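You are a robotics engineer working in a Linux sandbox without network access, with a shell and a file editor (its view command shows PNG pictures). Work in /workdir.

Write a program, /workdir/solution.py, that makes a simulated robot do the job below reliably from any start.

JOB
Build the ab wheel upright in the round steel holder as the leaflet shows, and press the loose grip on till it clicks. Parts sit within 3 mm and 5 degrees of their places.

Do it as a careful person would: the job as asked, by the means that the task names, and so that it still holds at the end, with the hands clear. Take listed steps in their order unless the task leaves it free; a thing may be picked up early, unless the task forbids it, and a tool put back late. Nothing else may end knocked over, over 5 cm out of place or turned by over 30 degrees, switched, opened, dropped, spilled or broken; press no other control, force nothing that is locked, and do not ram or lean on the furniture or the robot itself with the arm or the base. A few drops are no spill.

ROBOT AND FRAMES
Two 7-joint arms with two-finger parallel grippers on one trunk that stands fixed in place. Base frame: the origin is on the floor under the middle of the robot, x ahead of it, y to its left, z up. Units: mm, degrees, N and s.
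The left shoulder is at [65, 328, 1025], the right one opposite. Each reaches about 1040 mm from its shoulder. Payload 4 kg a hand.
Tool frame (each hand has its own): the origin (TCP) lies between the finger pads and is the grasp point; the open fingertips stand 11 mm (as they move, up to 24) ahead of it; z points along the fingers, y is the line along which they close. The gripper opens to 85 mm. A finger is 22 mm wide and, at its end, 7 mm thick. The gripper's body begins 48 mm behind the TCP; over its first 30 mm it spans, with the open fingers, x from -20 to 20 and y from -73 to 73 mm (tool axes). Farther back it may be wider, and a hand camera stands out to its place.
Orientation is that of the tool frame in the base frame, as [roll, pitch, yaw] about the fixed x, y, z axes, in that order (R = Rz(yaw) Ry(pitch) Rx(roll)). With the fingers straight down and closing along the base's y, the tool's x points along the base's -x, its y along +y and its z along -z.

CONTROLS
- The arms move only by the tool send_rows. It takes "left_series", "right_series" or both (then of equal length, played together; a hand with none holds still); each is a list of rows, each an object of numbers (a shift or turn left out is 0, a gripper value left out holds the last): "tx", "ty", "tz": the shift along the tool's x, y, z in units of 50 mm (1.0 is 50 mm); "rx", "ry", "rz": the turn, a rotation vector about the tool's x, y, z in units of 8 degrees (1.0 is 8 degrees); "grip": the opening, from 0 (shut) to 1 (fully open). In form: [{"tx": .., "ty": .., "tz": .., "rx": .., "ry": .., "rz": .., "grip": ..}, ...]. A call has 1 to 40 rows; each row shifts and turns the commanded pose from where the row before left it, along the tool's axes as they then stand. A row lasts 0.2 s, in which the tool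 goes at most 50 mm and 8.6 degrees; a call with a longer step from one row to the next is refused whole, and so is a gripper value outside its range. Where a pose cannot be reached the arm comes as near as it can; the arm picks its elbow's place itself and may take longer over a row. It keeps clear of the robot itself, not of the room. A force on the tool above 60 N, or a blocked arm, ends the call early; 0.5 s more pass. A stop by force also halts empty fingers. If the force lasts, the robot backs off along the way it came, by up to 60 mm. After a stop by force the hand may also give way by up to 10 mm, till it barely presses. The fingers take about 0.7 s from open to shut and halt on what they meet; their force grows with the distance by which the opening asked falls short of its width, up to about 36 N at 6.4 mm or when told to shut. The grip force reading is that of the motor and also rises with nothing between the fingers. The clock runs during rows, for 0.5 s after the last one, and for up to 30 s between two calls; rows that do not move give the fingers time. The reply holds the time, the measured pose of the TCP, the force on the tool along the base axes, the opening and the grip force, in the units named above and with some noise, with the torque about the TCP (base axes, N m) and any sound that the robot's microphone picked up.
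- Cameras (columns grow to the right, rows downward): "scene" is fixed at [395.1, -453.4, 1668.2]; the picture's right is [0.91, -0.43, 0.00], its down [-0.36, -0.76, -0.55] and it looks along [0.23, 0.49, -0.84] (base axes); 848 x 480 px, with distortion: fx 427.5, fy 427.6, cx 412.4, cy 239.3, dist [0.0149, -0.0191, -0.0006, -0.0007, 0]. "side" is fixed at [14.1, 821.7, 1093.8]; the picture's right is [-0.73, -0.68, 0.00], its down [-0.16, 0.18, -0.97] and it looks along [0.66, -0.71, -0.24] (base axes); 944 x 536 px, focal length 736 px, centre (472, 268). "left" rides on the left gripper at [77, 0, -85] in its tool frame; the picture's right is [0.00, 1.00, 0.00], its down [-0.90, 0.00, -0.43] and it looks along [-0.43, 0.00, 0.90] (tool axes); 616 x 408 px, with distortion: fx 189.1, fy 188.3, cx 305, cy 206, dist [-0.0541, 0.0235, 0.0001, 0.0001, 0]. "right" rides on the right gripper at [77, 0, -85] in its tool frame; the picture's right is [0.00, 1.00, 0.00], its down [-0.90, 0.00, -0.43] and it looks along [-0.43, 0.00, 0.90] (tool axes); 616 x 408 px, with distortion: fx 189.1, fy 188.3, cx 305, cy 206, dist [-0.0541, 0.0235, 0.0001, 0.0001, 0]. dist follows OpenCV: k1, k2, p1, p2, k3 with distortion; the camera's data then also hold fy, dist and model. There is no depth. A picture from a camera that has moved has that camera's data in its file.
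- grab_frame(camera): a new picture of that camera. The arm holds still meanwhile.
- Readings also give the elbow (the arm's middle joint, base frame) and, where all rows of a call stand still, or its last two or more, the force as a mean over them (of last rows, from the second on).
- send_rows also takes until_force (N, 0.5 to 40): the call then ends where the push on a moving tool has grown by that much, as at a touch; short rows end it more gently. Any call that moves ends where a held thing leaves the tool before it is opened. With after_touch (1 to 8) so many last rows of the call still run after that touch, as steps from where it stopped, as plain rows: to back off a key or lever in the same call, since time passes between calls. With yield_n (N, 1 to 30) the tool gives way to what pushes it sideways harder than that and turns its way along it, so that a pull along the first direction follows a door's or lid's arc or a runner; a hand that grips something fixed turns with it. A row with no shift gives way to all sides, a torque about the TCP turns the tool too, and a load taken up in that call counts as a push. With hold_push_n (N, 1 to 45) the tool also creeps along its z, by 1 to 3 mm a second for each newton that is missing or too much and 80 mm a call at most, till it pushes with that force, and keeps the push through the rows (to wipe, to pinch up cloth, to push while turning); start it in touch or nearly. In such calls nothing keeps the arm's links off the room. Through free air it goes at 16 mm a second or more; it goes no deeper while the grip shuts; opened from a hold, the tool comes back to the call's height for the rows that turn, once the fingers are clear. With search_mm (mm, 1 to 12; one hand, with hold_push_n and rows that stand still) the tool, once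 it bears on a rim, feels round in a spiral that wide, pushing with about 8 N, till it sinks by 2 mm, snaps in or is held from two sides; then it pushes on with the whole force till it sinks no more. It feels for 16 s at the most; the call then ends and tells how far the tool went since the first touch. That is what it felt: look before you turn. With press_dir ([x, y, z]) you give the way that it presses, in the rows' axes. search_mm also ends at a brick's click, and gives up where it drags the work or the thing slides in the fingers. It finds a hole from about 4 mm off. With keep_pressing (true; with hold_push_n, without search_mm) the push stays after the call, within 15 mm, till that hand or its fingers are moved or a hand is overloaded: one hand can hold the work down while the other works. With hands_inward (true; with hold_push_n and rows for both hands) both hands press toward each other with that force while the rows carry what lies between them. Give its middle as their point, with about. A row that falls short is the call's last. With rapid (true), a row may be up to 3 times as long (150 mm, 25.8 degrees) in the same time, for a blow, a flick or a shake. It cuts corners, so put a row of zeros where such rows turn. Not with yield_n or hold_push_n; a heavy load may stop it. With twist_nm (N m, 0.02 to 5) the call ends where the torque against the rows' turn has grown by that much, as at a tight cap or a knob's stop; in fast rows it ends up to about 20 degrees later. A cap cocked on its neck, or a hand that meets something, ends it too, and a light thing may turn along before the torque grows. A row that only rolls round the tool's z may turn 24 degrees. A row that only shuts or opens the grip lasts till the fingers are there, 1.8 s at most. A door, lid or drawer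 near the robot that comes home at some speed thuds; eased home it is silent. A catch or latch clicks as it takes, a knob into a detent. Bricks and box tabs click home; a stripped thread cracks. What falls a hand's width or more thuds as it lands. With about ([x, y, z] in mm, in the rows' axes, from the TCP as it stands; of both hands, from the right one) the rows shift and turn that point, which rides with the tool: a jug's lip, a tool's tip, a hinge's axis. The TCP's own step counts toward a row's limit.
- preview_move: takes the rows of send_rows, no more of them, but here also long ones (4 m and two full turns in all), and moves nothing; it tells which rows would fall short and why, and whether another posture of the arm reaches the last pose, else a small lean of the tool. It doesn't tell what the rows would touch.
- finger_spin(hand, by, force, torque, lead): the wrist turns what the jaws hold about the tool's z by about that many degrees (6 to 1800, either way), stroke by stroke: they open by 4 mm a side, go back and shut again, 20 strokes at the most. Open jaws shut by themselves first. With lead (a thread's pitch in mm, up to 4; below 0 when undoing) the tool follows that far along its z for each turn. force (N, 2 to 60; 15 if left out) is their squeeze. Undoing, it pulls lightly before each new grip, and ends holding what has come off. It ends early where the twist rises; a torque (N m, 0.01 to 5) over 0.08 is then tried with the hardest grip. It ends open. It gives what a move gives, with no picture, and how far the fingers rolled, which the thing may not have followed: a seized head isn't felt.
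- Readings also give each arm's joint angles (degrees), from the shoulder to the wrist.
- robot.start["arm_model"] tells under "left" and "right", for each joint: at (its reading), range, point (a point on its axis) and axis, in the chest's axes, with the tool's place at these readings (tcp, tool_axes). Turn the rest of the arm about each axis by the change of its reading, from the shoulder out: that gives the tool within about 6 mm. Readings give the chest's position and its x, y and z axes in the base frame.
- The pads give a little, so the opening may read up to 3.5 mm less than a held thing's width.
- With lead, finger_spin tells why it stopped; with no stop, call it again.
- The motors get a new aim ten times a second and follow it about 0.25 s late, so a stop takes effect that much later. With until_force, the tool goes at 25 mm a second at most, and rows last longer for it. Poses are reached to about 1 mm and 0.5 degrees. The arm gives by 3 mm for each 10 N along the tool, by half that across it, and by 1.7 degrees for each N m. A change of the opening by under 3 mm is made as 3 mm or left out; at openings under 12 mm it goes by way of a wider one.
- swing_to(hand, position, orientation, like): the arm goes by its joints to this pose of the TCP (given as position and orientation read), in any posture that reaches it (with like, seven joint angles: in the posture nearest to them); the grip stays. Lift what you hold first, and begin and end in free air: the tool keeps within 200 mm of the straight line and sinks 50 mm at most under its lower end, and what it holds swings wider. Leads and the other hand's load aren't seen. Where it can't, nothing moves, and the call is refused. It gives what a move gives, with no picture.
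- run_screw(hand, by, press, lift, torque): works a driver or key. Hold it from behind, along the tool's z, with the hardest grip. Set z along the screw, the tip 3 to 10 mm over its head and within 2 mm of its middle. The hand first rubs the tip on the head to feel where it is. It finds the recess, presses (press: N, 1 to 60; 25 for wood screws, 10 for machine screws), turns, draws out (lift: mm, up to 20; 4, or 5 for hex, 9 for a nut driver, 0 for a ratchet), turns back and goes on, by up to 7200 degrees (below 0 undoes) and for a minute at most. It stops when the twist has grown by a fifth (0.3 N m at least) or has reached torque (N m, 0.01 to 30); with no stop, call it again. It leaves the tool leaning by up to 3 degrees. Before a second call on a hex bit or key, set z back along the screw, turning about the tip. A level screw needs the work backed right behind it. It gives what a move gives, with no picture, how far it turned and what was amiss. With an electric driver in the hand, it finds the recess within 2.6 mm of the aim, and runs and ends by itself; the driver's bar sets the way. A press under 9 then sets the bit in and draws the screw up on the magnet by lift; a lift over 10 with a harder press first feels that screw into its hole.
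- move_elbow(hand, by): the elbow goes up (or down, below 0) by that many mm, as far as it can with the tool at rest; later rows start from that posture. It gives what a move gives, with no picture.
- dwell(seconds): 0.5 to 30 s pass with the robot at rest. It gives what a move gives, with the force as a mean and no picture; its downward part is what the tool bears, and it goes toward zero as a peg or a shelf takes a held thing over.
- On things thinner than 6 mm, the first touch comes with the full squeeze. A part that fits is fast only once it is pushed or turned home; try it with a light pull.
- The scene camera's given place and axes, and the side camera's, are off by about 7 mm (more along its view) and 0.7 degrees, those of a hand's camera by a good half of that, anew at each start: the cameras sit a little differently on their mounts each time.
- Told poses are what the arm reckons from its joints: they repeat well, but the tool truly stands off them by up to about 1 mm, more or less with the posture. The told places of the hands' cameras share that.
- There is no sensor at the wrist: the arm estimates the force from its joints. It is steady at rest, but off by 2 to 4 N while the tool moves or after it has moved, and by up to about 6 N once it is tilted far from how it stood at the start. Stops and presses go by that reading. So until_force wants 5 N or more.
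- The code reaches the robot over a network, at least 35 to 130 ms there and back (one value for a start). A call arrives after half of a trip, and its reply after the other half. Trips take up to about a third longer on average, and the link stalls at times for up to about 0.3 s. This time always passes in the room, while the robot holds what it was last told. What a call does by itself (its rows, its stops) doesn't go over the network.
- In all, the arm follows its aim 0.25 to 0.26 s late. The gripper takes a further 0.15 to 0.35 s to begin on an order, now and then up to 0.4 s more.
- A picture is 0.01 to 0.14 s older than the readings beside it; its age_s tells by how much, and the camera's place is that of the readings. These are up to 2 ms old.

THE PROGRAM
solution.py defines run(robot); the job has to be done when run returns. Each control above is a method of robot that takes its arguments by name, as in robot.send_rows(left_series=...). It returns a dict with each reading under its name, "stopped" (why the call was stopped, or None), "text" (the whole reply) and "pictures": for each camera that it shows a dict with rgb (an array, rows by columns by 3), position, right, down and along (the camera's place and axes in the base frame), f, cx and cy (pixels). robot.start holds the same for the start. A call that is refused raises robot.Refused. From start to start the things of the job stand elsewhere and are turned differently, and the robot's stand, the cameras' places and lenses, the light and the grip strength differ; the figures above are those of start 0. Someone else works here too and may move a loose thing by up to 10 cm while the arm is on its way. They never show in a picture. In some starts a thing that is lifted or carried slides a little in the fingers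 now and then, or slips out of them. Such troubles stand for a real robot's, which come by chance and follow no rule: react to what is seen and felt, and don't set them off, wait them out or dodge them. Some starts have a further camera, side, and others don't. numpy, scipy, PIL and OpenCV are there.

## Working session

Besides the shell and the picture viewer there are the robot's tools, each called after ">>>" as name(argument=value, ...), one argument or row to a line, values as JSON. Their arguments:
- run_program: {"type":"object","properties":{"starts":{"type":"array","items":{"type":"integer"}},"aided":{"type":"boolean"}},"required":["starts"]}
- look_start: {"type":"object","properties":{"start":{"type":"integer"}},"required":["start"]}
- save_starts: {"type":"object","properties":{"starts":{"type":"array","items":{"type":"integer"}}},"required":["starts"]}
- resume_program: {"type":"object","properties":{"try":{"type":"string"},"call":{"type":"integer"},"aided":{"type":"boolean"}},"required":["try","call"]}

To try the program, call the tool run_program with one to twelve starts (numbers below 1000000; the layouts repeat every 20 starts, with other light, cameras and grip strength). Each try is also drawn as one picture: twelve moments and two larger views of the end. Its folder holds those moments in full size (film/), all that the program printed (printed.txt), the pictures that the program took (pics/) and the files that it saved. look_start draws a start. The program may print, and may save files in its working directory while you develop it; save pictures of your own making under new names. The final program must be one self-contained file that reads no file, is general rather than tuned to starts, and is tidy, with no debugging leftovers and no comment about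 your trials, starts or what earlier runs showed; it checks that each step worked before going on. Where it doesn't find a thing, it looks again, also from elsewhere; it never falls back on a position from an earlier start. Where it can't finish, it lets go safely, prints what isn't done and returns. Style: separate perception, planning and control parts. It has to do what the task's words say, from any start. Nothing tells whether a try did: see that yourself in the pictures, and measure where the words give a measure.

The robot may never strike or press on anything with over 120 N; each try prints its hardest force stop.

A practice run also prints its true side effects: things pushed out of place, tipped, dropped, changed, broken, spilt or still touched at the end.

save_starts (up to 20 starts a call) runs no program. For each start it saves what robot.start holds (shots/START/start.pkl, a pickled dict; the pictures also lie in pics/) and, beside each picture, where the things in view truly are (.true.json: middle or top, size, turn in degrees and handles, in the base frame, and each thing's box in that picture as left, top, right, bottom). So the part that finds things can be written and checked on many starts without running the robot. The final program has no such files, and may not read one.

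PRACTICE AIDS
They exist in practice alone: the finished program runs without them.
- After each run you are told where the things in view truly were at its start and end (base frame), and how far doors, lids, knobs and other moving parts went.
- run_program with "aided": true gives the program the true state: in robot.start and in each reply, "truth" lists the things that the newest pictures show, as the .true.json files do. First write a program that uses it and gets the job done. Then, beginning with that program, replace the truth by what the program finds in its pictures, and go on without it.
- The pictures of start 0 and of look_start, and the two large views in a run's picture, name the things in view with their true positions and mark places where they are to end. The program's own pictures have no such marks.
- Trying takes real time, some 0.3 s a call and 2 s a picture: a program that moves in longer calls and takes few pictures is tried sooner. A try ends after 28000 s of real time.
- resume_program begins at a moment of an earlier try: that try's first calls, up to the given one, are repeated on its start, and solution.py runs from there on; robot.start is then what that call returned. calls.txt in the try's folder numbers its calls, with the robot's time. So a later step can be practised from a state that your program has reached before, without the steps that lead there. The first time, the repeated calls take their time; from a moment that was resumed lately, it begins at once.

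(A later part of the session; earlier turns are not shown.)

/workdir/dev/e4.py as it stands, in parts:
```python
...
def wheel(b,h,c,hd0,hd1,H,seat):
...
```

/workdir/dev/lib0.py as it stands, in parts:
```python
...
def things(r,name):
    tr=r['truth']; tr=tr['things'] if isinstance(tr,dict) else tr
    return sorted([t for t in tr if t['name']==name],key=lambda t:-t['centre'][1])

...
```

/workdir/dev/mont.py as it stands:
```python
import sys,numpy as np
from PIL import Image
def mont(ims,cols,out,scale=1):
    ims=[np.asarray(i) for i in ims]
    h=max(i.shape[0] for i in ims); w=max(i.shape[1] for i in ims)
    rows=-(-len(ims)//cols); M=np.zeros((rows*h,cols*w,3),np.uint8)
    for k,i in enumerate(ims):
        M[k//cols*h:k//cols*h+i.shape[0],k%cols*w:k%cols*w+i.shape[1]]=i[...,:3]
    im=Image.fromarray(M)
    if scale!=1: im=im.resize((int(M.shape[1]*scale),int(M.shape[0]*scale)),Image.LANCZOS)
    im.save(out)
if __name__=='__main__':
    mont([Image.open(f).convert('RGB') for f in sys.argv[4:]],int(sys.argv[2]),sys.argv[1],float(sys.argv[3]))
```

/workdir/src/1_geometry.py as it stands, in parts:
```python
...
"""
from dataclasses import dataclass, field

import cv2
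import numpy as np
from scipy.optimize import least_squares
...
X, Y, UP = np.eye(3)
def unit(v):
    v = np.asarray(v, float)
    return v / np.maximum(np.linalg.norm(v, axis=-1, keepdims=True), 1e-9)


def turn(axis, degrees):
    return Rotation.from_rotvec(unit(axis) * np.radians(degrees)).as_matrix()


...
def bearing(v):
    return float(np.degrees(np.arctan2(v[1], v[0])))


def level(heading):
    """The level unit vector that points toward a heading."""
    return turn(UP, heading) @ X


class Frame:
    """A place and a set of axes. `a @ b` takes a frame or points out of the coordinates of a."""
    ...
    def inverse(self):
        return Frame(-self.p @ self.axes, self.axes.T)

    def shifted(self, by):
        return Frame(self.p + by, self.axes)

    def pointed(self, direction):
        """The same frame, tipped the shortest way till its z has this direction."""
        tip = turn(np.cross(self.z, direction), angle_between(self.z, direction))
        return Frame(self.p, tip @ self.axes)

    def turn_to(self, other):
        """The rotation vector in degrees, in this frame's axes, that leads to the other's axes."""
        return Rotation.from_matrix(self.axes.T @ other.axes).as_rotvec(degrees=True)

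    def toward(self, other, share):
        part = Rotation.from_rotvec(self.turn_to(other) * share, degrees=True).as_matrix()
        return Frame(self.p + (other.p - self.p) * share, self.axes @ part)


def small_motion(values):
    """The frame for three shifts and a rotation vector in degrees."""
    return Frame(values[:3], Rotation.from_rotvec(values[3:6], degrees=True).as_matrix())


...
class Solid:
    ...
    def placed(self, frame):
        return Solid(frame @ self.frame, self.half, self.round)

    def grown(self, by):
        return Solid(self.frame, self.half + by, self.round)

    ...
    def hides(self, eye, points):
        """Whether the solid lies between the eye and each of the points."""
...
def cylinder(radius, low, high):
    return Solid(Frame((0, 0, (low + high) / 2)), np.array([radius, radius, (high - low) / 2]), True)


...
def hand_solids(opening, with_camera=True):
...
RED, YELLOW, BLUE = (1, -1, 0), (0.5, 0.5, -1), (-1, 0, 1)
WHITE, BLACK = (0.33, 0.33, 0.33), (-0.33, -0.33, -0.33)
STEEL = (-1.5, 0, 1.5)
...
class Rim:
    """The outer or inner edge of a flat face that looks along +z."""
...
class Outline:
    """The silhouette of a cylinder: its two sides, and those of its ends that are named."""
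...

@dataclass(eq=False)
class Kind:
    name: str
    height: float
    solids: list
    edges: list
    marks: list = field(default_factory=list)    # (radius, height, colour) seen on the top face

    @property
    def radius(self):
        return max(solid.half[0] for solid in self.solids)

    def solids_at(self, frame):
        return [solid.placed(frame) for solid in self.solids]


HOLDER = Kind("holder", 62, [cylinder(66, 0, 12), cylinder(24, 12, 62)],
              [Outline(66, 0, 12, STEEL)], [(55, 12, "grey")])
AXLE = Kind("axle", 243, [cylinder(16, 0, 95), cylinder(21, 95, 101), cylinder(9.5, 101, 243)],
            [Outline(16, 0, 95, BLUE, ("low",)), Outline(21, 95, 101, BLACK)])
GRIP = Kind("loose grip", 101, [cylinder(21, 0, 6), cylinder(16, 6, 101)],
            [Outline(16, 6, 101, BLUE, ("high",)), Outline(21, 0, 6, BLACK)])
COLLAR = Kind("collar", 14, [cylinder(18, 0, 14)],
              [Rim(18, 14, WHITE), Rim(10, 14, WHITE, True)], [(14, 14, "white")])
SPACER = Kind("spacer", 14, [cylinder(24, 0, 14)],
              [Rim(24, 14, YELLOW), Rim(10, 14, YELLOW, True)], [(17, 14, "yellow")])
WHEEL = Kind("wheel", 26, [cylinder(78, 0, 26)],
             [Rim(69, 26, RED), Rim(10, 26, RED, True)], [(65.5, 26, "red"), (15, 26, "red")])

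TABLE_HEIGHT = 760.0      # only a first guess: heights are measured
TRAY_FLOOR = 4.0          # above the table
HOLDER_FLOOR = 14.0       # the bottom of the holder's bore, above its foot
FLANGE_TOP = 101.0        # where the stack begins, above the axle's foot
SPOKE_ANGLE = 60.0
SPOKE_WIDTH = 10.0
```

View /workdir/v/a.png

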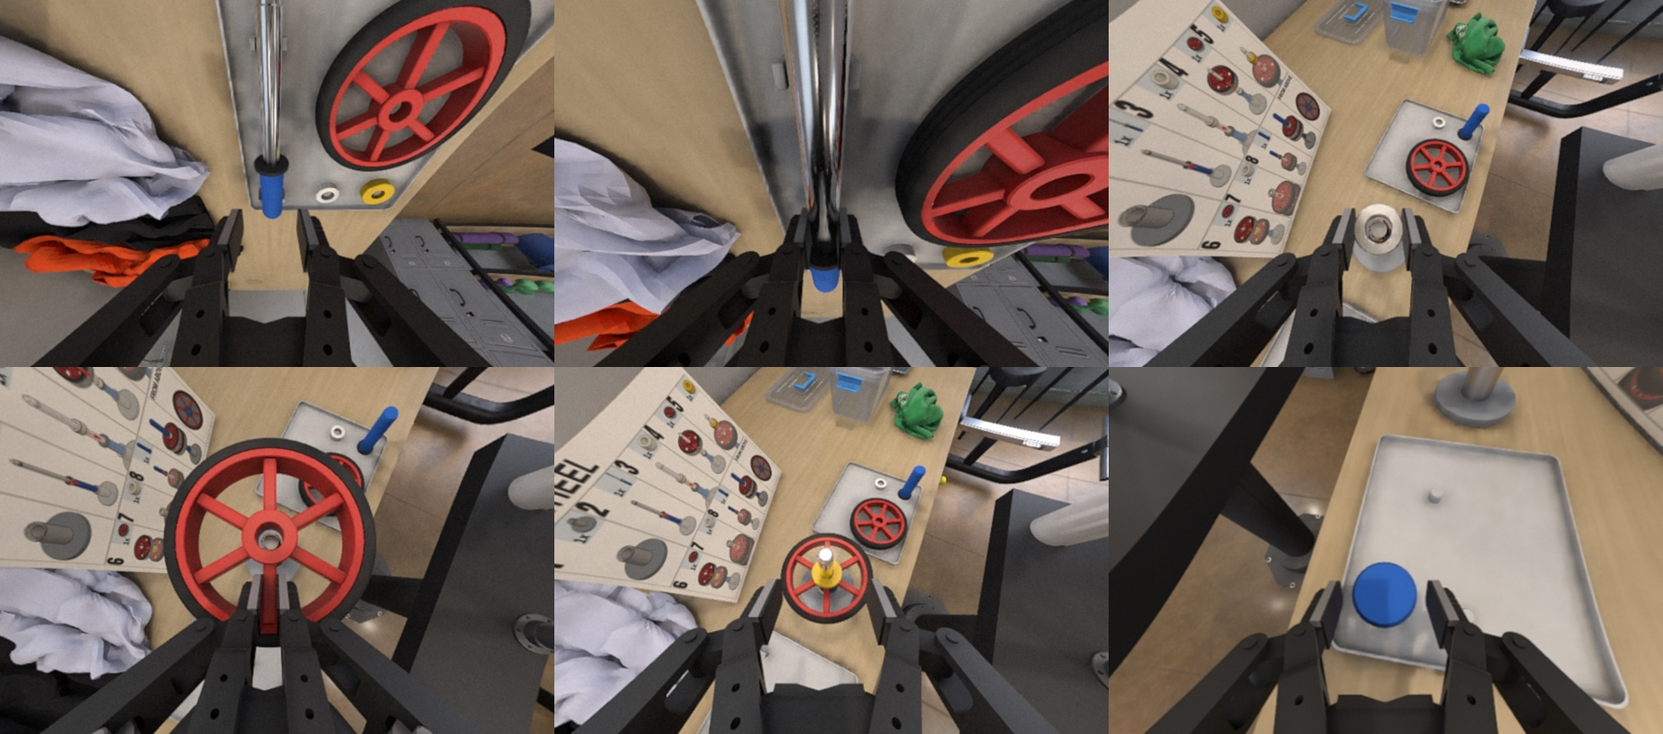

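```bash
cd /workdir; grep -h swing runs/005_start0/printed.txt | cut -c1-250; python3 - <<'EOF'
import pickle,numpy as np
np.set_printoptions(precision=0,suppress=True,linewidth=200)
for s in range(20):
    st=pickle.load(open(f'shots/{s}/start.pkl','rb'))
    print(s,np.array(st['left_position']),np.array(st['left_orientation']),np.array(st['right_position']),np.array(st['right_orientation']),st['left_width'])
L=pickle.load(open('runs/005_start0/log.pkl','rb'))
for e in L: 
    h=e['cam']; print(e['tag'],h,np.array(e['r'][h+'_joint angles']),e['pic'].get('age_s'))
EOF
```

```text
swing right [ 10.  -2.  -0. 104.   5.  53. -12.] 0.0 41 -> [20.1, -2.3, 10.2, 104.1, 5.7, 53.6, -12.3] 8.2 None [479.8, -279.8, 1100.4] [180.0, -25.0, 0.0]
swing left [ 10.  -2.  -0. 104.   5.  53. -12.] 0.0 41 -> [19.9, -2.2, 10.0, 104.1, 5.6, 53.6, -12.0] 16.8 None [480.3, 279.8, 1099.9] [180.0, -25.0, -0.2]
0 [ 443.  385. 1089.] [-180.    0. -180.] [ 376.  -28. 1034.] [180.   0. 180.] 85.2
1 [ 437.  382. 1084.] [-180.    0.  180.] [ 445. -114. 1101.] [-180.    0. -180.] 85.1
2 [ 426.  172. 1108.] [180.   0. 180.] [ 507. -196. 1049.] [-180.    0.  180.] 85.2
3 [ 500.  214. 1009.] [ 180.    0. -180.] [ 511. -182. 1012.] [-180.    0. -180.] 85.2
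4 [ 516.  357. 1030.] [-180.    0. -180.] [ 529. -127. 1019.] [180.   0. 180.] 85.2
5 [ 448.  308. 1048.] [ 180.    0. -180.] [ 446. -114. 1039.] [-180.    0.  180.] 85.2
6 [ 500.  293. 1030.] [-180.    0.  180.] [ 443. -123. 1113.] [180.   0. 180.] 85.2
7 [ 461.  287. 1023.] [ 180.    0. -180.] [ 427. -169. 1099.] [ 180.    0. -180.] 85.3
8 [ 467.  278. 1084.] [180.   0. 180.] [ 488. -239. 1019.] [180.   0. 180.] 85.1
9 [ 486.  396. 1032.] [180.   0. 180.] [ 445. -116. 1097.] [180.   0. 180.] 85.1
10 [ 425.  176. 1081.] [180.   0. 180.] [ 434. -153. 1107.] [-180.    0.  180.] 85.0
11 [ 456.  297. 1108.] [180.   0. 180.] [ 422. -183. 1090.] [180.   0. 180.] 85.0
12 [ 485.  244. 1075.] [ 180.   -0. -180.] [ 481. -252. 1019.] [-180.    0.  180.] 85.3
13 [ 506.  370. 1014.] [180.   0. 180.] [ 452.  -86. 1090.] [180.   0. 180.] 85.3
14 [ 397.  232. 1102.] [-180.    0.  180.] [ 454.  -72. 1036.] [-180.    0.  180.] 85.1
15 [ 482.  250. 1025.] [-180.    0.  180.] [ 455.  -71. 1068.] [180.   0. 180.] 85.0
16 [ 479.  256. 1039.] [-180.    0. -180.] [ 450.  -98. 1046.] [-180.    0.  180.] 85.3
17 [ 467.  279. 1077.] [180.   0. 180.] [ 443. -121. 1070.] [-180.    0. -180.] 85.2
18 [ 492.  231. 1007.] [ 180.    0. -180.] [ 431. -160. 1095.] [180.   0. 180.] 85.1
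19 [ 446.  372. 1110.] [-180.    0.  180.] [ 453.  -76. 1080.] [-180.    0.  180.] 85.1
survey right [ 20.  -2.  10. 104.   6.  54. -12.] 0.039
survey left [ 20.  -2.  10. 104.   6.  54. -12.] 0.031
axle_hover left [ 7. 47.  5. 66. 18. 70. 79.] 0.045
axle_held left [ 8. 53.  6. 72. 18. 57. 75.] 0.038
axle_above left [-31.  47. -35. 110. -80.  43. 148.] 0.025
axle_obs right [ 74.  33.  41. 134.  22. -33. -36.] 0.05
axle_in left [-31.  56. -34. 110. -84.  42. 159.] 0.024
axle_free right [ 73.  33.  41. 134.  22. -34. -36.] 0.036
collar_hover left [-50.  51. -14.  90. -40.  57. 128.] 0.038
collar_held left [-51.  56. -15.  90. -41.  52. 132.] 0.048
collar_above left [-14.  23. -24.  96. -42.  45.  85.] 0.027
collar_eng left [-15.  25. -25.  99. -44.  41.  89.] 0.033
collar_seat left [-20.  40. -34. 108. -52.  23. 108.] 0.049
collar_done left [-24.  19. -28.  97. -41.  52.  86.] 0.026
spoked wheel_hover left [-52.  32. -36. 132. -62.   6. 114.] 0.038
spoked wheel_held left [-56.  46. -48. 130. -62. -10. 117.] 0.029
spoked wheel_up left [-26.   2.  -5. 106. -28.  56.  64.] 0.036
spoked wheel_above left [ -7.  21. -18.  87. -22.  57.  65.] 0.04
spoked wheel_eng left [ -7.  23. -18.  91. -22.  52.  68.] 0.05
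spoked wheel_seat left [ -8.  30. -21. 101. -25.  36.  75.] 0.029
spoked wheel_done left [-12.  18. -20.  88. -22.  61.  68.] 0.04
spacer_hover left [-54.  49. -13.  95. -35.  63. 137.] 0.022
spacer_held left [-55.  54. -14.  95. -35.  58. 140.] 0.035
spacer_above left [-15.  24. -26.  96. -41.  44.  84.] 0.05
spacer_eng left [-16.  26. -27.  99. -43.  40.  88.] 0.033
spacer_seat left [-18.  34. -30. 106. -50.  28. 102.] 0.041
spacer_done left [-23.  19. -26.  97. -42.  52.  86.] 0.031
```

```bash
cd /workdir; python3 - <<'EOF'
import re
p='src/1_geometry.py'; s=open(p).read()
s=s.replace('''from dataclasses import dataclass, field
''','''from dataclasses import dataclass
from functools import lru_cache
from itertools import islice, product
''')
s=s.replace('''    def pointed(self, direction):''','''    def at_height(self, height):
        return Frame((*self.p[:2], height), self.axes)

    def pointed(self, direction):''')
s=s.replace('''    def toward(self, other, share):''','''    def apart(self, other):
        """The distance and the angle between two frames."""
        return np.linalg.norm(other.p - self.p), np.linalg.norm(self.turn_to(other))

    def toward(self, other, share):''')
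i=s.index('@dataclass(eq=False)\nclass Kind')
s=s[:i]+'''@dataclass(eq=False)
class Kind:
    name: str
    height: float
    solids: list
    edges: list
    marks: list    # circles on the surface that have a known colour: (radius, height, colour)


HOLDER = Kind("holder", 62, [cylinder(66, 0, 12), cylinder(24, 12, 62)],
              [Outline(66, 0, 12, STEEL)], [(60, 12, "grey"), (45, 12, "grey")])
AXLE = Kind("axle", 243, [cylinder(16, 0, 95), cylinder(21, 95, 101), cylinder(9.5, 101, 243)],
            [Outline(16, 0, 95, BLUE, ("low",)), Outline(21, 95, 101, BLACK)],
            [(16, 15, "blue"), (16, 70, "blue"), (21, 98, "black")])
GRIP = Kind("loose grip", 101, [cylinder(21, 0, 6), cylinder(16, 6, 101)],
            [Outline(16, 6, 101, BLUE, ("high",)), Outline(21, 0, 6, BLACK)],
            [(11, 101, "blue"), (16, 86, "blue"), (16, 30, "blue"), (21, 3, "black")])
COLLAR = Kind("collar", 14, [cylinder(18, 0, 14)],
              [Rim(18, 14, WHITE), Rim(10, 14, WHITE, True)], [(14, 14, "white")])
SPACER = Kind("spacer", 14, [cylinder(24, 0, 14)],
              [Rim(24, 14, YELLOW), Rim(10, 14, YELLOW, True)], [(17, 14, "yellow")])
WHEEL = Kind("wheel", 26, [cylinder(78, 0, 26)],
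             [Rim(69, 26, RED), Rim(10, 26, RED, True)], [(65.5, 26, "red"), (15, 26, "red")])

TABLE_HEIGHT = 760.0      # only a first guess: heights are measured
TRAY_FLOOR = 4.0          # above the table
HOLDER_FLOOR = 14.0       # the bottom of the holder's bore, above its foot
FLANGE_TOP = 101.0        # where the stack begins, above the axle's foot
SPOKE_ANGLE = 60.0


@dataclass(eq=False)
class Thing:
    kind: Kind
    frame: Frame

    @property
    def solids(self):
        return [solid.placed(self.frame) for solid in self.kind.solids]

    @property
    def middle(self):
        return self.frame @ (UP * self.kind.height / 2)

    @property
    def top(self):
        return self.frame.p[2] + self.kind.height


def solids_of(things, but=None):
    return [solid for thing in things if thing is not but for solid in thing.solids]
'''
open(p,'w').write(s)
EOF
cat > src/2_perception.py <<'EOF'


# ==================================================================================================
# Perception
# ==================================================================================================

class View:
    """A picture from a hand's camera, with the place that it was taken from."""

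    def __init__(self, picture, mount, in_the_way=()):
        axes = np.array([picture["right"], picture["down"], picture["along"]], float).T
        self.told = Frame(picture["position"], Rotation.from_matrix(axes).as_matrix())
        self.frame = self.told @ mount
        self.focal = np.array([picture["f"], picture.get("fy", picture["f"])], float)
        self.centre = np.array([picture["cx"], picture["cy"]], float)
        self.distortion = np.array(picture.get("dist", np.zeros(5)), float)
        image = np.asarray(picture["rgb"], np.float32)[..., :3]
        self.image = image * np.float32(180.0 / max(np.percentile(image.mean(2), 90), 20.0))
        self.in_the_way = list(in_the_way)

    def project(self, points, frame=None):
        q = (frame or self.frame).inverse() @ points
        depth = np.maximum(q[..., 2], 1e-3)
        x, y = np.clip(q[..., 0] / depth, -4, 4), np.clip(q[..., 1] / depth, -4, 4)
        k1, k2, p1, p2, k3 = self.distortion
        r2 = x * x + y * y
        gain = 1 + r2 * (k1 + r2 * (k2 + r2 * k3))
        bent = np.stack([x * gain + 2 * p1 * x * y + p2 * (r2 + 2 * x * x),
                         y * gain + 2 * p2 * x * y + p1 * (r2 + 2 * y * y)], -1)
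        return bent * self.focal + self.centre

    def point_at(self, pixel, height):
        """The point at this height that a pixel shows."""
        bent = (np.asarray(pixel, float) - self.centre) / self.focal
        straight = cv2.undistortPoints(bent.reshape(1, 1, 2), np.eye(3), self.distortion).ravel()
        ray = self.frame.axes @ np.append(straight, 1.0)
        return self.frame.p + ray * (height - self.frame.p[2]) / min(ray[2], -1e-3)

    def colours(self, pixels):
        """The colours at a two-dimensional array of pixels."""
        return cv2.remap(self.image, pixels.astype(np.float32), None, cv2.INTER_LINEAR)

    def shows(self, points, solids=()):
        """Which points are in the picture and hidden neither by a hand nor by these solids."""
        pixels = self.project(points)
        seen = ((pixels > 3) & (pixels < np.array(self.image.shape[1::-1]) - 4)).all(1)
        for solid in [*self.in_the_way, *(solid.grown(-0.6) for solid in solids)]:
            seen[seen] = ~solid.hides(self.frame.p, points[seen])
        return seen


def has_colour(rgb, name):
    r, g, b = np.moveaxis(rgb / (rgb.max(-1, keepdims=True) + 15), -1, 0)
    if name == "red":
        return (r - np.maximum(g, b) > 0.3) & (np.abs(g - b) < 0.25)
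    if name == "yellow":
        return (g - b > 0.33) & (r - g < 0.4) & (r > 0.9 * g)
    if name == "blue":
        return (b - r > 0.33) & (b - g > 0.15)
    if name == "black":
        return rgb.mean(-1) < 100
    return (np.abs(r - b) < 0.28) & (rgb.mean(-1) > (110 if name == "white" else 35))


# --- fitting a thing's edges to pictures

def circle(radius, height, count):
    """Points on a circle about z, and the outward direction at each."""
    angles = (np.arange(count) + 0.5) * 2 * np.pi / count
    outward = np.stack([np.cos(angles), np.sin(angles), np.zeros(count)], 1)
    return outward * radius + UP * height, outward


def edge_samples(edge, eye):
    """Points on an edge as the eye sees it, each with its tangent and the way off the thing."""
    count = int(np.clip(2.5 * edge.radius, 28, 96))
    if isinstance(edge, Rim):
        points, outward = circle(edge.radius, edge.height, count)
        if eye[2] > edge.height:
            yield points, np.cross(UP, outward), -outward if edge.inner else outward
        return
    for end in edge.ends:
        height, way = (edge.low, -1) if end == "low" else (edge.high, 1)
        points, outward = circle(edge.radius, height, count)
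        wall_seen = ((eye - points) * outward).sum(1) > 0
        on = wall_seen != ((eye[2] - height) * way > 0)
        yield points[on], np.cross(UP, outward[on]), outward[on] + way * UP
    distance = np.hypot(eye[0], eye[1])
    heights = np.arange(edge.low + 6, edge.high - 5.9, 3.5)
    if distance > edge.radius * 1.05 and len(heights) > 1:
        for side in (-1, 1):
            outward = level(bearing(eye) + side * np.degrees(np.arccos(edge.radius / distance)))
            points = outward * edge.radius + heights[:, None] * UP
            yield points, np.tile(UP, (len(points), 1)), np.tile(outward, (len(points), 1))


@dataclass
class Matches:
    """Points on a thing's edges, and where one picture shows each along the edge's normal."""
    view: View
    local: np.ndarray
    normals: np.ndarray
    pixels: np.ndarray
    contrast: np.ndarray

    @property
    def trust(self):
        return np.minimum(self.contrast / 25, 1) * 250 / max(len(self.local), 60)

    def misses(self, frame, camera=None):
        return ((self.view.project(frame @ self.local, camera) - self.pixels) * self.normals).sum(1)


def match_edges(view, thing, reach, others=()):
    """Seeks each edge within `reach` pixels of where it should be; None if too few are in view."""
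    frame = thing.frame
    eye = frame.inverse() @ view.frame.p
    groups = [(*group, np.tile(edge.tint, (len(group[0]), 1)))
              for edge in thing.kind.edges for group in edge_samples(edge, eye)]
    if not groups:
        return None
    local, tangents, ways, tints = (np.concatenate(column) for column in zip(*groups))
    seen = view.shows(frame @ local, [*thing.solids, *others])
    if seen.sum() < 12:
        return None
    local, tangents, ways, tints = local[seen], tangents[seen], ways[seen], tints[seen]

    pixels = view.project(frame @ local)
    along = unit(view.project(frame @ (local + 0.1 * tangents)) - pixels)
    normals = along[:, ::-1] * (1, -1)
    off = view.project(frame @ (local + 0.1 * ways)) - pixels
    normals *= np.where((off * normals).sum(1) < 0, -1, 1)[:, None]

    steps = np.arange(-reach - 1.5, reach + 1.6, 0.5)
    lines = pixels[:, None] + steps[:, None] * normals[:, None]
    colours = sum(view.colours(lines + k * along[:, None]) for k in (-0.8, 0, 0.8)) / 3
    levels = np.einsum("nsc,nc->ns", colours, tints)
    drop = levels[:, :-4] - levels[:, 4:]
    before, here, after, steps = drop[:, :-2], drop[:, 1:-1], drop[:, 2:], steps[3:-3]
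    peaks = np.where((here >= before) & (here > after), np.maximum(here, 0), 0)
    best = np.arange(len(local)), (peaks * np.exp(-0.5 * (steps / reach) ** 2)).argmax(1)
    bend = np.minimum(before[best] - 2 * here[best] + after[best], -1e-6)
    offsets = steps[best[1]] + np.clip(0.25 * (before[best] - after[best]) / bend, -0.25, 0.25)
    return Matches(view, local, normals, pixels + offsets[:, None] * normals, peaks[best])


def colour_share(view, thing, others=()):
    """How much of the thing's least convincing mark has its colour in the picture."""
    shares = [1.0]
    for radius, height, colour in thing.kind.marks:
        points = thing.frame @ circle(radius, height, 32)[0]
        points = points[view.shows(points, [*thing.solids, *others])]
        if len(points) >= 8:
            shares.append(has_colour(view.colours(view.project(points)[None]), colour).mean())
    return min(shares)


@dataclass(eq=False)
class Sighting(Thing):
    support: float = 0.0    # the share of the expected edge that the pictures show
    in_view: bool = True


def fit_pose(guess, views, spread, others=(), axes=None, reach=6.0, slack=0.4):
    """Moves a thing from a guess till its edges lie on those in the pictures.

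    spread: how far it may be from the guess, as shifts along and turns about `axes`.
    slack: how far each camera but the first may be from where it is thought to be.
    """
    pivot = Frame(guess.middle, axes)
    attached = pivot.inverse() @ guess.frame
    spread = np.concatenate([spread, np.full(3 * len(views) - 3, slack)])

    def placings(values):
        frame = pivot @ small_motion(values) @ attached
        shifts = np.concatenate([np.zeros(3), values[6:]]).reshape(-1, 3)
        return [Thing(guess.kind, frame.shifted(shift)) for shift in shifts]

    def misses(values):
        return np.concatenate([m.misses(t.frame) for m, t in zip(matched, placings(values)) if m])

    values = np.zeros(len(spread))
    for width in (reach, reach, (reach + 2) / 2, 2.0, 2.0):
        matched = [match_edges(v, t, width, others) for v, t in zip(views, placings(values))]
        if not any(matched):
            return Sighting(guess.kind, guess.frame, in_view=False)
        trust, miss = np.concatenate([m.trust for m in matched if m]), misses(values)
        slopes = np.stack([misses(values + 0.01 * step) - miss
                           for step in np.eye(len(values))], 1) / 0.01
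        change = np.zeros(len(values))
        for scale in np.geomspace(width, max(width / 6, 0.4), 5):
            weights = trust / (1 + ((miss + slopes @ change) / scale) ** 2) ** 2
            change = -np.linalg.solve((slopes.T * weights) @ slopes + np.diag(spread ** -2.0),
                                      slopes.T @ (weights * miss) + values / spread ** 2)
        values = values + change
    contrast = np.concatenate([m.contrast for m in matched if m])
    support = np.mean((np.abs(misses(values)) < 0.9) & (contrast > 8))
    colour = max(colour_share(m.view, t, others) for m, t in zip(matched, placings(values)) if m)
    return Sighting(guess.kind, placings(values)[0].frame, float(support * min(colour / 0.6, 1)))


def clearest(sightings):
    return max(sightings, key=lambda sighting: sighting.support)


# --- things that lie about

LEVEL = (15, 15, 1.5, 0.3, 0.3, 5)    # spreads for a thing that rests level, and for one that leans
ASKEW = (15, 15, 8, 8, 8, 5)
CLEAR = 0.7                           # the support from which a sighting is believed


def fit_resting(guess, view, others=(), reach=5.0):
    flat = fit_pose(guess, [view], LEVEL, others, reach=reach)
    if flat.support > 0.85 or flat.support < 0.15:
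        return flat
    askew = fit_pose(guess, [view], ASKEW, others, reach=reach)
    return askew if askew.support > flat.support + 0.15 else flat


def turned_to_spokes(view, wheel):
    """A wheel's frame, turned about its axis till x runs along a spoke."""
    rings = [circle(radius, WHEEL.height - 1, 180) for radius in range(28, 58, 4)]
    points, outward = (np.concatenate(column) for column in zip(*rings))
    points = wheel.frame @ points
    red = has_colour(view.colours(view.project(points)[None])[0], "red") & view.shows(points)
    brightness = view.colours(view.project(points)[None])[0] @ RED * red
    weights = np.maximum(brightness - np.percentile(brightness, 65), 0)
    phases = np.arctan2(outward[:, 1], outward[:, 0]) * 360 / SPOKE_ANGLE
    offset = np.angle((weights * np.exp(1j * phases)).sum(), deg=True) * SPOKE_ANGLE / 360
    return wheel.frame @ Frame(axes=turn(UP, offset))


def flat_guesses(view, kind, floor, count=6):
    """Places where the picture, laid flat at the height of the thing's face, shows its rims."""
    rims = [e if isinstance(e, Rim) else Rim(e.radius, e.high, e.tint) for e in kind.edges]
    cell, half = 2.0, 260
    steps = np.arange(-half, half + 1) * cell
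    ground = np.stack(np.meshgrid(steps, steps, [0.0], indexing="ij"), -1)[:, :, 0]
    ground = ground + (*view.frame.p[:2], floor + rims[0].height)
    flat = cv2.GaussianBlur(view.colours(view.project(ground)), (0, 0), 0.8)
    score = np.zeros(flat.shape[:2], np.float32)
    for rim in rims:
        slope_x, slope_y = np.gradient(flat @ np.float32(rim.tint))
        for point, outward in zip(*circle(rim.radius / cell, 0, 24)):
            drop = (slope_x * outward[0] + slope_y * outward[1]) * (1 if rim.inner else -1)
            vote = np.tanh(drop / 6).astype(np.float32) * rim.radius
            shift = np.float32([[1, 0, -point[1]], [0, 1, -point[0]]])
            score += cv2.warpAffine(vote, shift, score.shape)
    peaks = np.argwhere((score == cv2.dilate(score, np.ones((11, 11)))) & (score > 0))
    peaks = peaks[np.argsort(-score[peaks[:, 0], peaks[:, 1]])[:count]]
    return [Frame((*ground[i, j, :2], floor)) for i, j in peaks]


def foam_guesses(view, kind, floor):
    """Standing and lying poses in which the thing's foam covers a blue patch of the picture."""
    foam, flange = kind.edges
    middle = (foam.low + foam.high) / 2
    corners = np.concatenate([circle(foam.radius, h, 16)[0] for h in (foam.low, foam.high)])
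    flange_points = circle(flange.radius - 2, (flange.low + flange.high) / 2, 12)[0]
    blue = has_colour(view.image, "blue").astype(np.uint8)
    count, labels, stats, centres = cv2.connectedComponentsWithStats(blue)
    poses = [(UP, middle)] + [(level(heading), flange.radius + 2) for heading in range(0, 360, 6)]
    found = []
    for label in np.flatnonzero(stats[1:, cv2.CC_STAT_AREA] > 100) + 1:
        patch, rated = labels == label, []
        for axis, height in poses:
            foot = view.point_at(centres[label], floor + height) - middle * axis
            frame = Frame(foot).pointed(axis)
            cover = np.zeros(blue.shape, np.uint8)
            pixels = np.clip(view.project(frame @ corners), -2000, 2000)
            cv2.fillConvexPoly(cover, cv2.convexHull(np.round(pixels).astype(np.int32)), 1)
            shared = np.count_nonzero(cover[patch])
            overlap = shared / (np.count_nonzero(cover) + stats[label, cv2.CC_STAT_AREA] - shared)
            dark = has_colour(view.colours(view.project(frame @ flange_points)[None]), "black")
            rated.append((overlap + 0.3 * dark.mean(), overlap, frame))
        best = [rated[0]] + sorted(rated[1:], key=lambda r: -r[0])[:3]
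        found += [frame for _, overlap, frame in best if overlap > 0.4]
    return found


def detect(kind, views, floor, others=()):
    """The things of a kind that the pictures show at rest, the best attested first."""
    guesses = foam_guesses if kind in (AXLE, GRIP) else flat_guesses
    rated = []
    for view in views:
        for frame in guesses(view, kind, floor):
            seen = fit_resting(Thing(kind, frame), view, others, reach=4.0)
            if seen.support < CLEAR or any(s.distance(seen.middle[None])[0] < 0 for s in others):
                continue
            checks = [fit_pose(seen, [v], LEVEL, others) for v in views if v is not view]
            nearness = 1 - np.linalg.norm(view.frame.p - seen.middle) / 2000
            rating = seen.support * nearness + sum(c.support - 0.5 for c in checks if c.in_view) / 4
            rated.append((rating, seen))
    found = []
    for rating, seen in sorted(rated, key=lambda r: -r[0]):
        if rating > 0.55 and all(s.distance(seen.middle[None])[0] > 10 for s in solids_of(found)):
            found.append(seen)
    return found


def find_again(thing, view, floor, others=(), within=160.0):
    """The thing as a new picture shows it, at its old place or near it; None if it doesn't."""
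    seen = fit_resting(thing, view, others)
    if seen.support > 0.85:
        return seen
    near = [s for s in detect(thing.kind, [view], floor, others)
            if np.linalg.norm(s.middle - thing.middle) < within]
    seen = clearest([seen, *near])
    return seen if seen.support > CLEAR else None


# --- what the hand holds, and where its camera sits

def fit_held(guess, views, tool_axes, others):
    """A part in the fingers: it can slide between the pads and swing about the line through them."""
    spread = (6, 1.5, 6, 1, 3 if guess.kind in (COLLAR, SPACER) else 6, 1)
    seen = fit_pose(guess, views, spread, others, tool_axes)
    if seen.support > 0.8:
        return seen
    pivot = Frame(guess.middle, tool_axes)
    starts = [Thing(guess.kind, pivot.shifted(-UP * sink) @ Frame(axes=turn(Y, swing))
                    @ pivot.inverse() @ guess.frame)
              for sink, swing in product((0, 8, 16), (0, -8, 8, -18, 18))]
    better = clearest(fit_pose(start, views, spread, others, tool_axes) for start in starts)
    return better if better.support > seen.support + 0.05 else seen


def calibrate(views, landmarks, table):
    """How the camera sits off its told place, and the table's height, from things that lie flat.

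    Each picture may be off a little by itself, as the arm knows its pose only so well.
    """
    mount = views[0].told.inverse() @ views[0].frame
    places = [thing.frame.p - UP * table for thing in landmarks]
    spread = np.concatenate([[4, 4, 4, 0.4, 0.4, 0.4], [20], np.full(2 * len(landmarks), 50),
                             np.tile([0.4, 0.4, 0.4, 0.06, 0.06, 0.06], len(views))])

    def unpack(values):
        moved, wobbles = np.split(values[7:], [2 * len(landmarks)])
        frames = [Frame(place + (*shift, table + values[6]))
                  for place, shift in zip(places, moved.reshape(-1, 2))]
        cameras = [view.told @ mount @ small_motion(values) @ small_motion(wobble)
                   for view, wobble in zip(views, wobbles.reshape(-1, 6))]
        return frames, cameras

    def misses(values):
        frames, cameras = unpack(values)
        edges = [np.sqrt(m.trust) * np.arctan(m.misses(frames[j], cameras[i]) / 3) * 3
                 for i, j, m in matched]
        return np.concatenate([*edges, values / spread])

    values = np.zeros(len(spread))
    for reach in (10.0, 5.0):
        matched, (frames, cameras) = [], unpack(values)
        for (i, view), (j, thing) in product(enumerate(views), enumerate(landmarks)):
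            view.frame, others = cameras[i], solids_of(landmarks, but=thing)
            seen = fit_pose(Thing(thing.kind, frames[j]), [view], (10, 10, 5, 1, 1, 1), others,
                            reach=reach)
            m = match_edges(view, seen, 1.5, others) if seen.support > 0.85 else None
            if m:
                m.local = Frame(axes=seen.frame.pointed(UP).axes) @ m.local
                m.contrast *= np.abs(m.misses(Frame(seen.frame.p))) < 1.5
                matched.append((i, j, m))
        values = least_squares(misses, values, x_scale=spread, max_nfev=20).x
    return mount @ small_motion(values), table + values[6], len({i for i, _, _ in matched})
EOF
cat > dev/t1.py <<'EOF'
import sys,json,glob,pickle,time
exec(open('src/1_geometry.py').read()+open('src/2_perception.py').read())
np.set_printoptions(precision=1,suppress=True)
NAMES={'spoked wheel':WHEEL,'steel axle holder':HOLDER,'ab wheel axle':AXLE,'loose foam grip':GRIP,'spacer':SPACER,'collar':COLLAR}
def tool_of(r,h): return Frame(r[h+'_position'],Rotation.from_euler('xyz',r[h+'_orientation'],degrees=True).as_matrix())
if __name__=='__main__':
  for s in sys.argv[1:]:
    st=pickle.load(open(f'shots/{s}/start.pkl','rb'))
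    T={}
    for f in glob.glob(f'shots/{s}/pics/*.true.json'):
        for t in json.load(open(f))['things']:
            if t['name'] in NAMES: T[(t['name'],tuple(t['centre']))]=t
    V=[]
    for h in ('left','right'):
        way=[x.placed(tool_of(st,g)).grown(1.5) for g in ('left','right') for x in hand_solids(85,g!=h)]
        V.append(View(st['pictures'][h],Frame(),way))
    out=[]; t0=time.time(); known=[]
    for name,k in NAMES.items():
        F=detect(k,V,760 if k is HOLDER else 764,solids_of(known))
        known+=F[:2 if k in (WHEEL,COLLAR) else 1]
        for f in F:
            d=min([np.linalg.norm(f.middle-t['centre']) for t in T.values() if t['name']==name])
            out.append(f"{k.name[:3]}:{f.support:.2f}/{d:.0f}"+('!!'+str(f.middle.round()) if d>18 else ''))
    print(s,f'{time.time()-t0:.1f}s',' '.join(out))
EOF
python3 dev/t1.py $(seq 0 19)
```

```text
0 3.5s whe:1.00/3 whe:1.00/6 hol:1.00/5 axl:0.96/7 loo:0.83/9 loo:0.72/42!![ 515. -279.  791.] spa:0.99/5 col:1.00/5 col:1.00/5
1 3.0s whe:0.98/13 whe:0.89/5 hol:0.86/6 axl:0.96/14 loo:0.92/27!![ 545. -317.  791.] spa:1.00/9 col:1.00/1 col:1.00/11
2 3.1s whe:1.00/18 whe:0.98/4 hol:0.93/4 axl:0.99/5 loo:1.00/25!![ 525. -412.  792.] spa:0.97/3 col:1.00/1 col:0.96/5
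3 3.0s whe:1.00/11 whe:0.90/11 hol:1.00/9 axl:0.96/9 spa:1.00/10 col:1.00/9 col:1.00/9
4 3.0s whe:1.00/11 whe:0.94/10 hol:1.00/8 axl:0.90/13 spa:1.00/6 col:1.00/7 col:0.92/8
5 2.9s whe:1.00/4 whe:0.99/8 hol:1.00/5 axl:0.90/7 loo:1.00/23!![ 382. -373.  795.] spa:1.00/2 col:1.00/2 col:1.00/2
6 3.1s whe:0.98/8 whe:1.00/7 hol:1.00/5 axl:0.95/9 axl:0.74/637!![ 380. -380.  785.] loo:1.00/20!![ 383. -425.  800.] spa:0.93/4 col:1.00/4 col:1.00/4
7 2.9s whe:0.99/11 whe:0.94/7 hol:1.00/7 hol:1.00/231!![430. 209. 791.] axl:0.94/8 loo:1.00/20!![ 365. -421.  799.] spa:1.00/7 col:1.00/8 col:1.00/11
8 2.7s whe:1.00/10 whe:1.00/7 hol:1.00/8 axl:0.94/6 loo:1.00/22!![ 543. -416.  796.] spa:1.00/8 col:1.00/8 col:1.00/8
9 2.7s whe:1.00/5 whe:0.96/4 hol:1.00/4 axl:0.95/4 loo:0.83/21!![ 489. -315.  795.] spa:1.00/3 col:1.00/3 col:1.00/4
10 3.0s whe:1.00/4 whe:0.97/3 hol:1.00/3 axl:0.92/5 loo:0.89/3 spa:1.00/2 col:1.00/2 col:0.99/2
11 3.2s whe:0.98/5 whe:0.93/8 hol:1.00/6 axl:0.99/4 loo:1.00/19!![ 333. -406.  796.] spa:1.00/2 col:1.00/2 col:1.00/6
12 2.7s whe:1.00/2 whe:1.00/5 hol:1.00/4 axl:0.96/4 loo:0.96/5 spa:1.00/5 col:1.00/4 col:1.00/4 col:0.85/181!![704. 113. 770.]
13 2.9s whe:1.00/7 whe:1.00/6 hol:1.00/5 axl:0.93/4 loo:1.00/23!![ 493. -314.  794.] spa:1.00/3 col:1.00/3 col:1.00/4
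14 4.2s whe:1.00/6 whe:1.00/7 hol:1.00/2 axl:0.96/22!![565. 284. 771.] loo:0.97/19!![ 383. -370.  799.] spa:0.94/9 col:1.00/2 col:1.00/7
15 4.6s whe:1.00/12 whe:1.00/4 hol:1.00/4 axl:0.99/21!![611. 281. 770.] loo:1.00/29!![ 433. -379.  793.] spa:1.00/10 col:0.96/9 col:1.00/2
16 3.2s whe:1.00/9 whe:0.88/8 hol:1.00/7 axl:0.91/15 spa:0.78/6 col:1.00/5 col:1.00/6
17 3.3s whe:1.00/10 whe:0.93/4 hol:1.00/4 axl:0.92/9 loo:0.96/26!![ 450. -426.  794.] spa:1.00/10 col:1.00/10 col:1.00/4 col:0.85/127!![604. 240. 770.]
18 5.0s whe:1.00/10 hol:1.00/13 axl:0.92/9 loo:0.92/30!![ 490. -466.  786.] spa:1.00/8 col:1.00/7 col:0.93/15
19 5.0s whe:1.00/8 whe:0.96/6 hol:1.00/5 axl:0.93/7 loo:1.00/20!![ 430. -316.  795.] spa:1.00/8 col:1.00/8 col:1.00/6 col:0.81/126!![612. 339. 768.]
```

```bash
cd /workdir; cat > dev/util.py <<'EOF'
import sys,json,glob,pickle,time
sys.path.insert(0,'/workdir/dev')
from mont import mont
exec(''.join(open(f).read() for f in sorted(glob.glob('/workdir/src/[1-4]_*.py'))))
np.set_printoptions(precision=2,suppress=True,linewidth=200)
NAMES={'spoked wheel':WHEEL,'steel axle holder':HOLDER,'ab wheel axle':AXLE,'loose foam grip':GRIP,'spacer':SPACER,'collar':COLLAR}
def tool_of(r,h): return Frame(r[h+'_position'],Rotation.from_euler('xyz',r[h+'_orientation'],degrees=True).as_matrix())
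def load(run): return pickle.load(open(glob.glob(f'/workdir/runs/{run}_*/log.pkl')[0],'rb'))
def view_of(e,mount=Frame()):
    r=e['r']; h=e['cam']
    way=[x.placed(tool_of(r,g)).grown(1.5) for g in ('left','right') for x in hand_solids(r[g+'_width'],g!=h)]
    v=View(e['pic'],mount,way); v.rgb=e['pic']['rgb']; return v
def crop(v,things,half=60,zoom=5,at=None,others=(),reach=2.0):
    c=v.project((things[0].middle if at is None else np.array(at,float))[None])[0]
    M=np.float32([[zoom,0,(half-c[0])*zoom],[0,zoom,(half-c[1])*zoom]])
    rgb=getattr(v,'rgb',None)
    if rgb is None: rgb=np.clip(v.image,0,255).astype(np.uint8)
    im=cv2.warpAffine(np.ascontiguousarray(rgb[...,:3]),M,(2*half*zoom,)*2,flags=cv2.INTER_CUBIC)
    for t in things:
        m=match_edges(v,t,reach,others)
        if m is None: continue
        for p,q,k in zip(v.project(t.frame@m.local),m.pixels,m.contrast):
            cv2.circle(im,tuple(np.round((M@[*p,1])*16).astype(int)),20,(0,255,0),-1,cv2.LINE_AA,4)
            cv2.circle(im,tuple(np.round((M@[*q,1])*16).astype(int)),16,(255,0,255) if k>8 else (255,255,0),-1,cv2.LINE_AA,4)
    return im
EOF
cat > dev/t2.py <<'EOF'
from util import *
ims=[]
L=load('007')
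for tag,p in (('grip_hover',(491,-253,764)),('grip_at',(491,-253,764)),('grip_obs',(584,101,1027)),('loose foam grip_done',(585,102,970))):
    e=[e for e in L if e['tag']==tag][0]; v=view_of(e)
    s=fit_pose(Thing(GRIP,Frame(p)),[v],(15,15,15,.3,.3,1))
    print(tag,s.frame.p-p,s.support); ims.append(crop(v,[s]))
L=load('005')
for tag,p,ax in (('axle_obs',(584,102,835),UP),('axle_hover',(652,505.5,789.5),-Y)):
    e=[e for e in L if e['tag']==tag][0]; v=view_of(e)
    s=fit_pose(Thing(AXLE,Frame(p).pointed(ax)),[v],(15,15,15,.3,.3,1))
    print(tag,s.frame.p-p,s.support); ims.append(crop(v,[s],at=s.frame@(UP*50)))
mont(ims,3,'v/a.png',0.9)
EOF
cd /workdir; python3 dev/t2.py
```

```text
grip_hover [ 2.2  -1.17 -7.08] 1.0
grip_at [ 3.26 -4.16 -4.46] 0.7021276595744681
grip_obs [ 3.96  1.3  -0.2 ] 0.7268020708880925
loose foam grip_done [ 4.8  -1.24 -3.98] 0.7512229210342419
axle_obs [2.46 1.62 0.45] 0.8640776699029126
axle_hover [ 3.74  4.59 -5.21] 1.0
```

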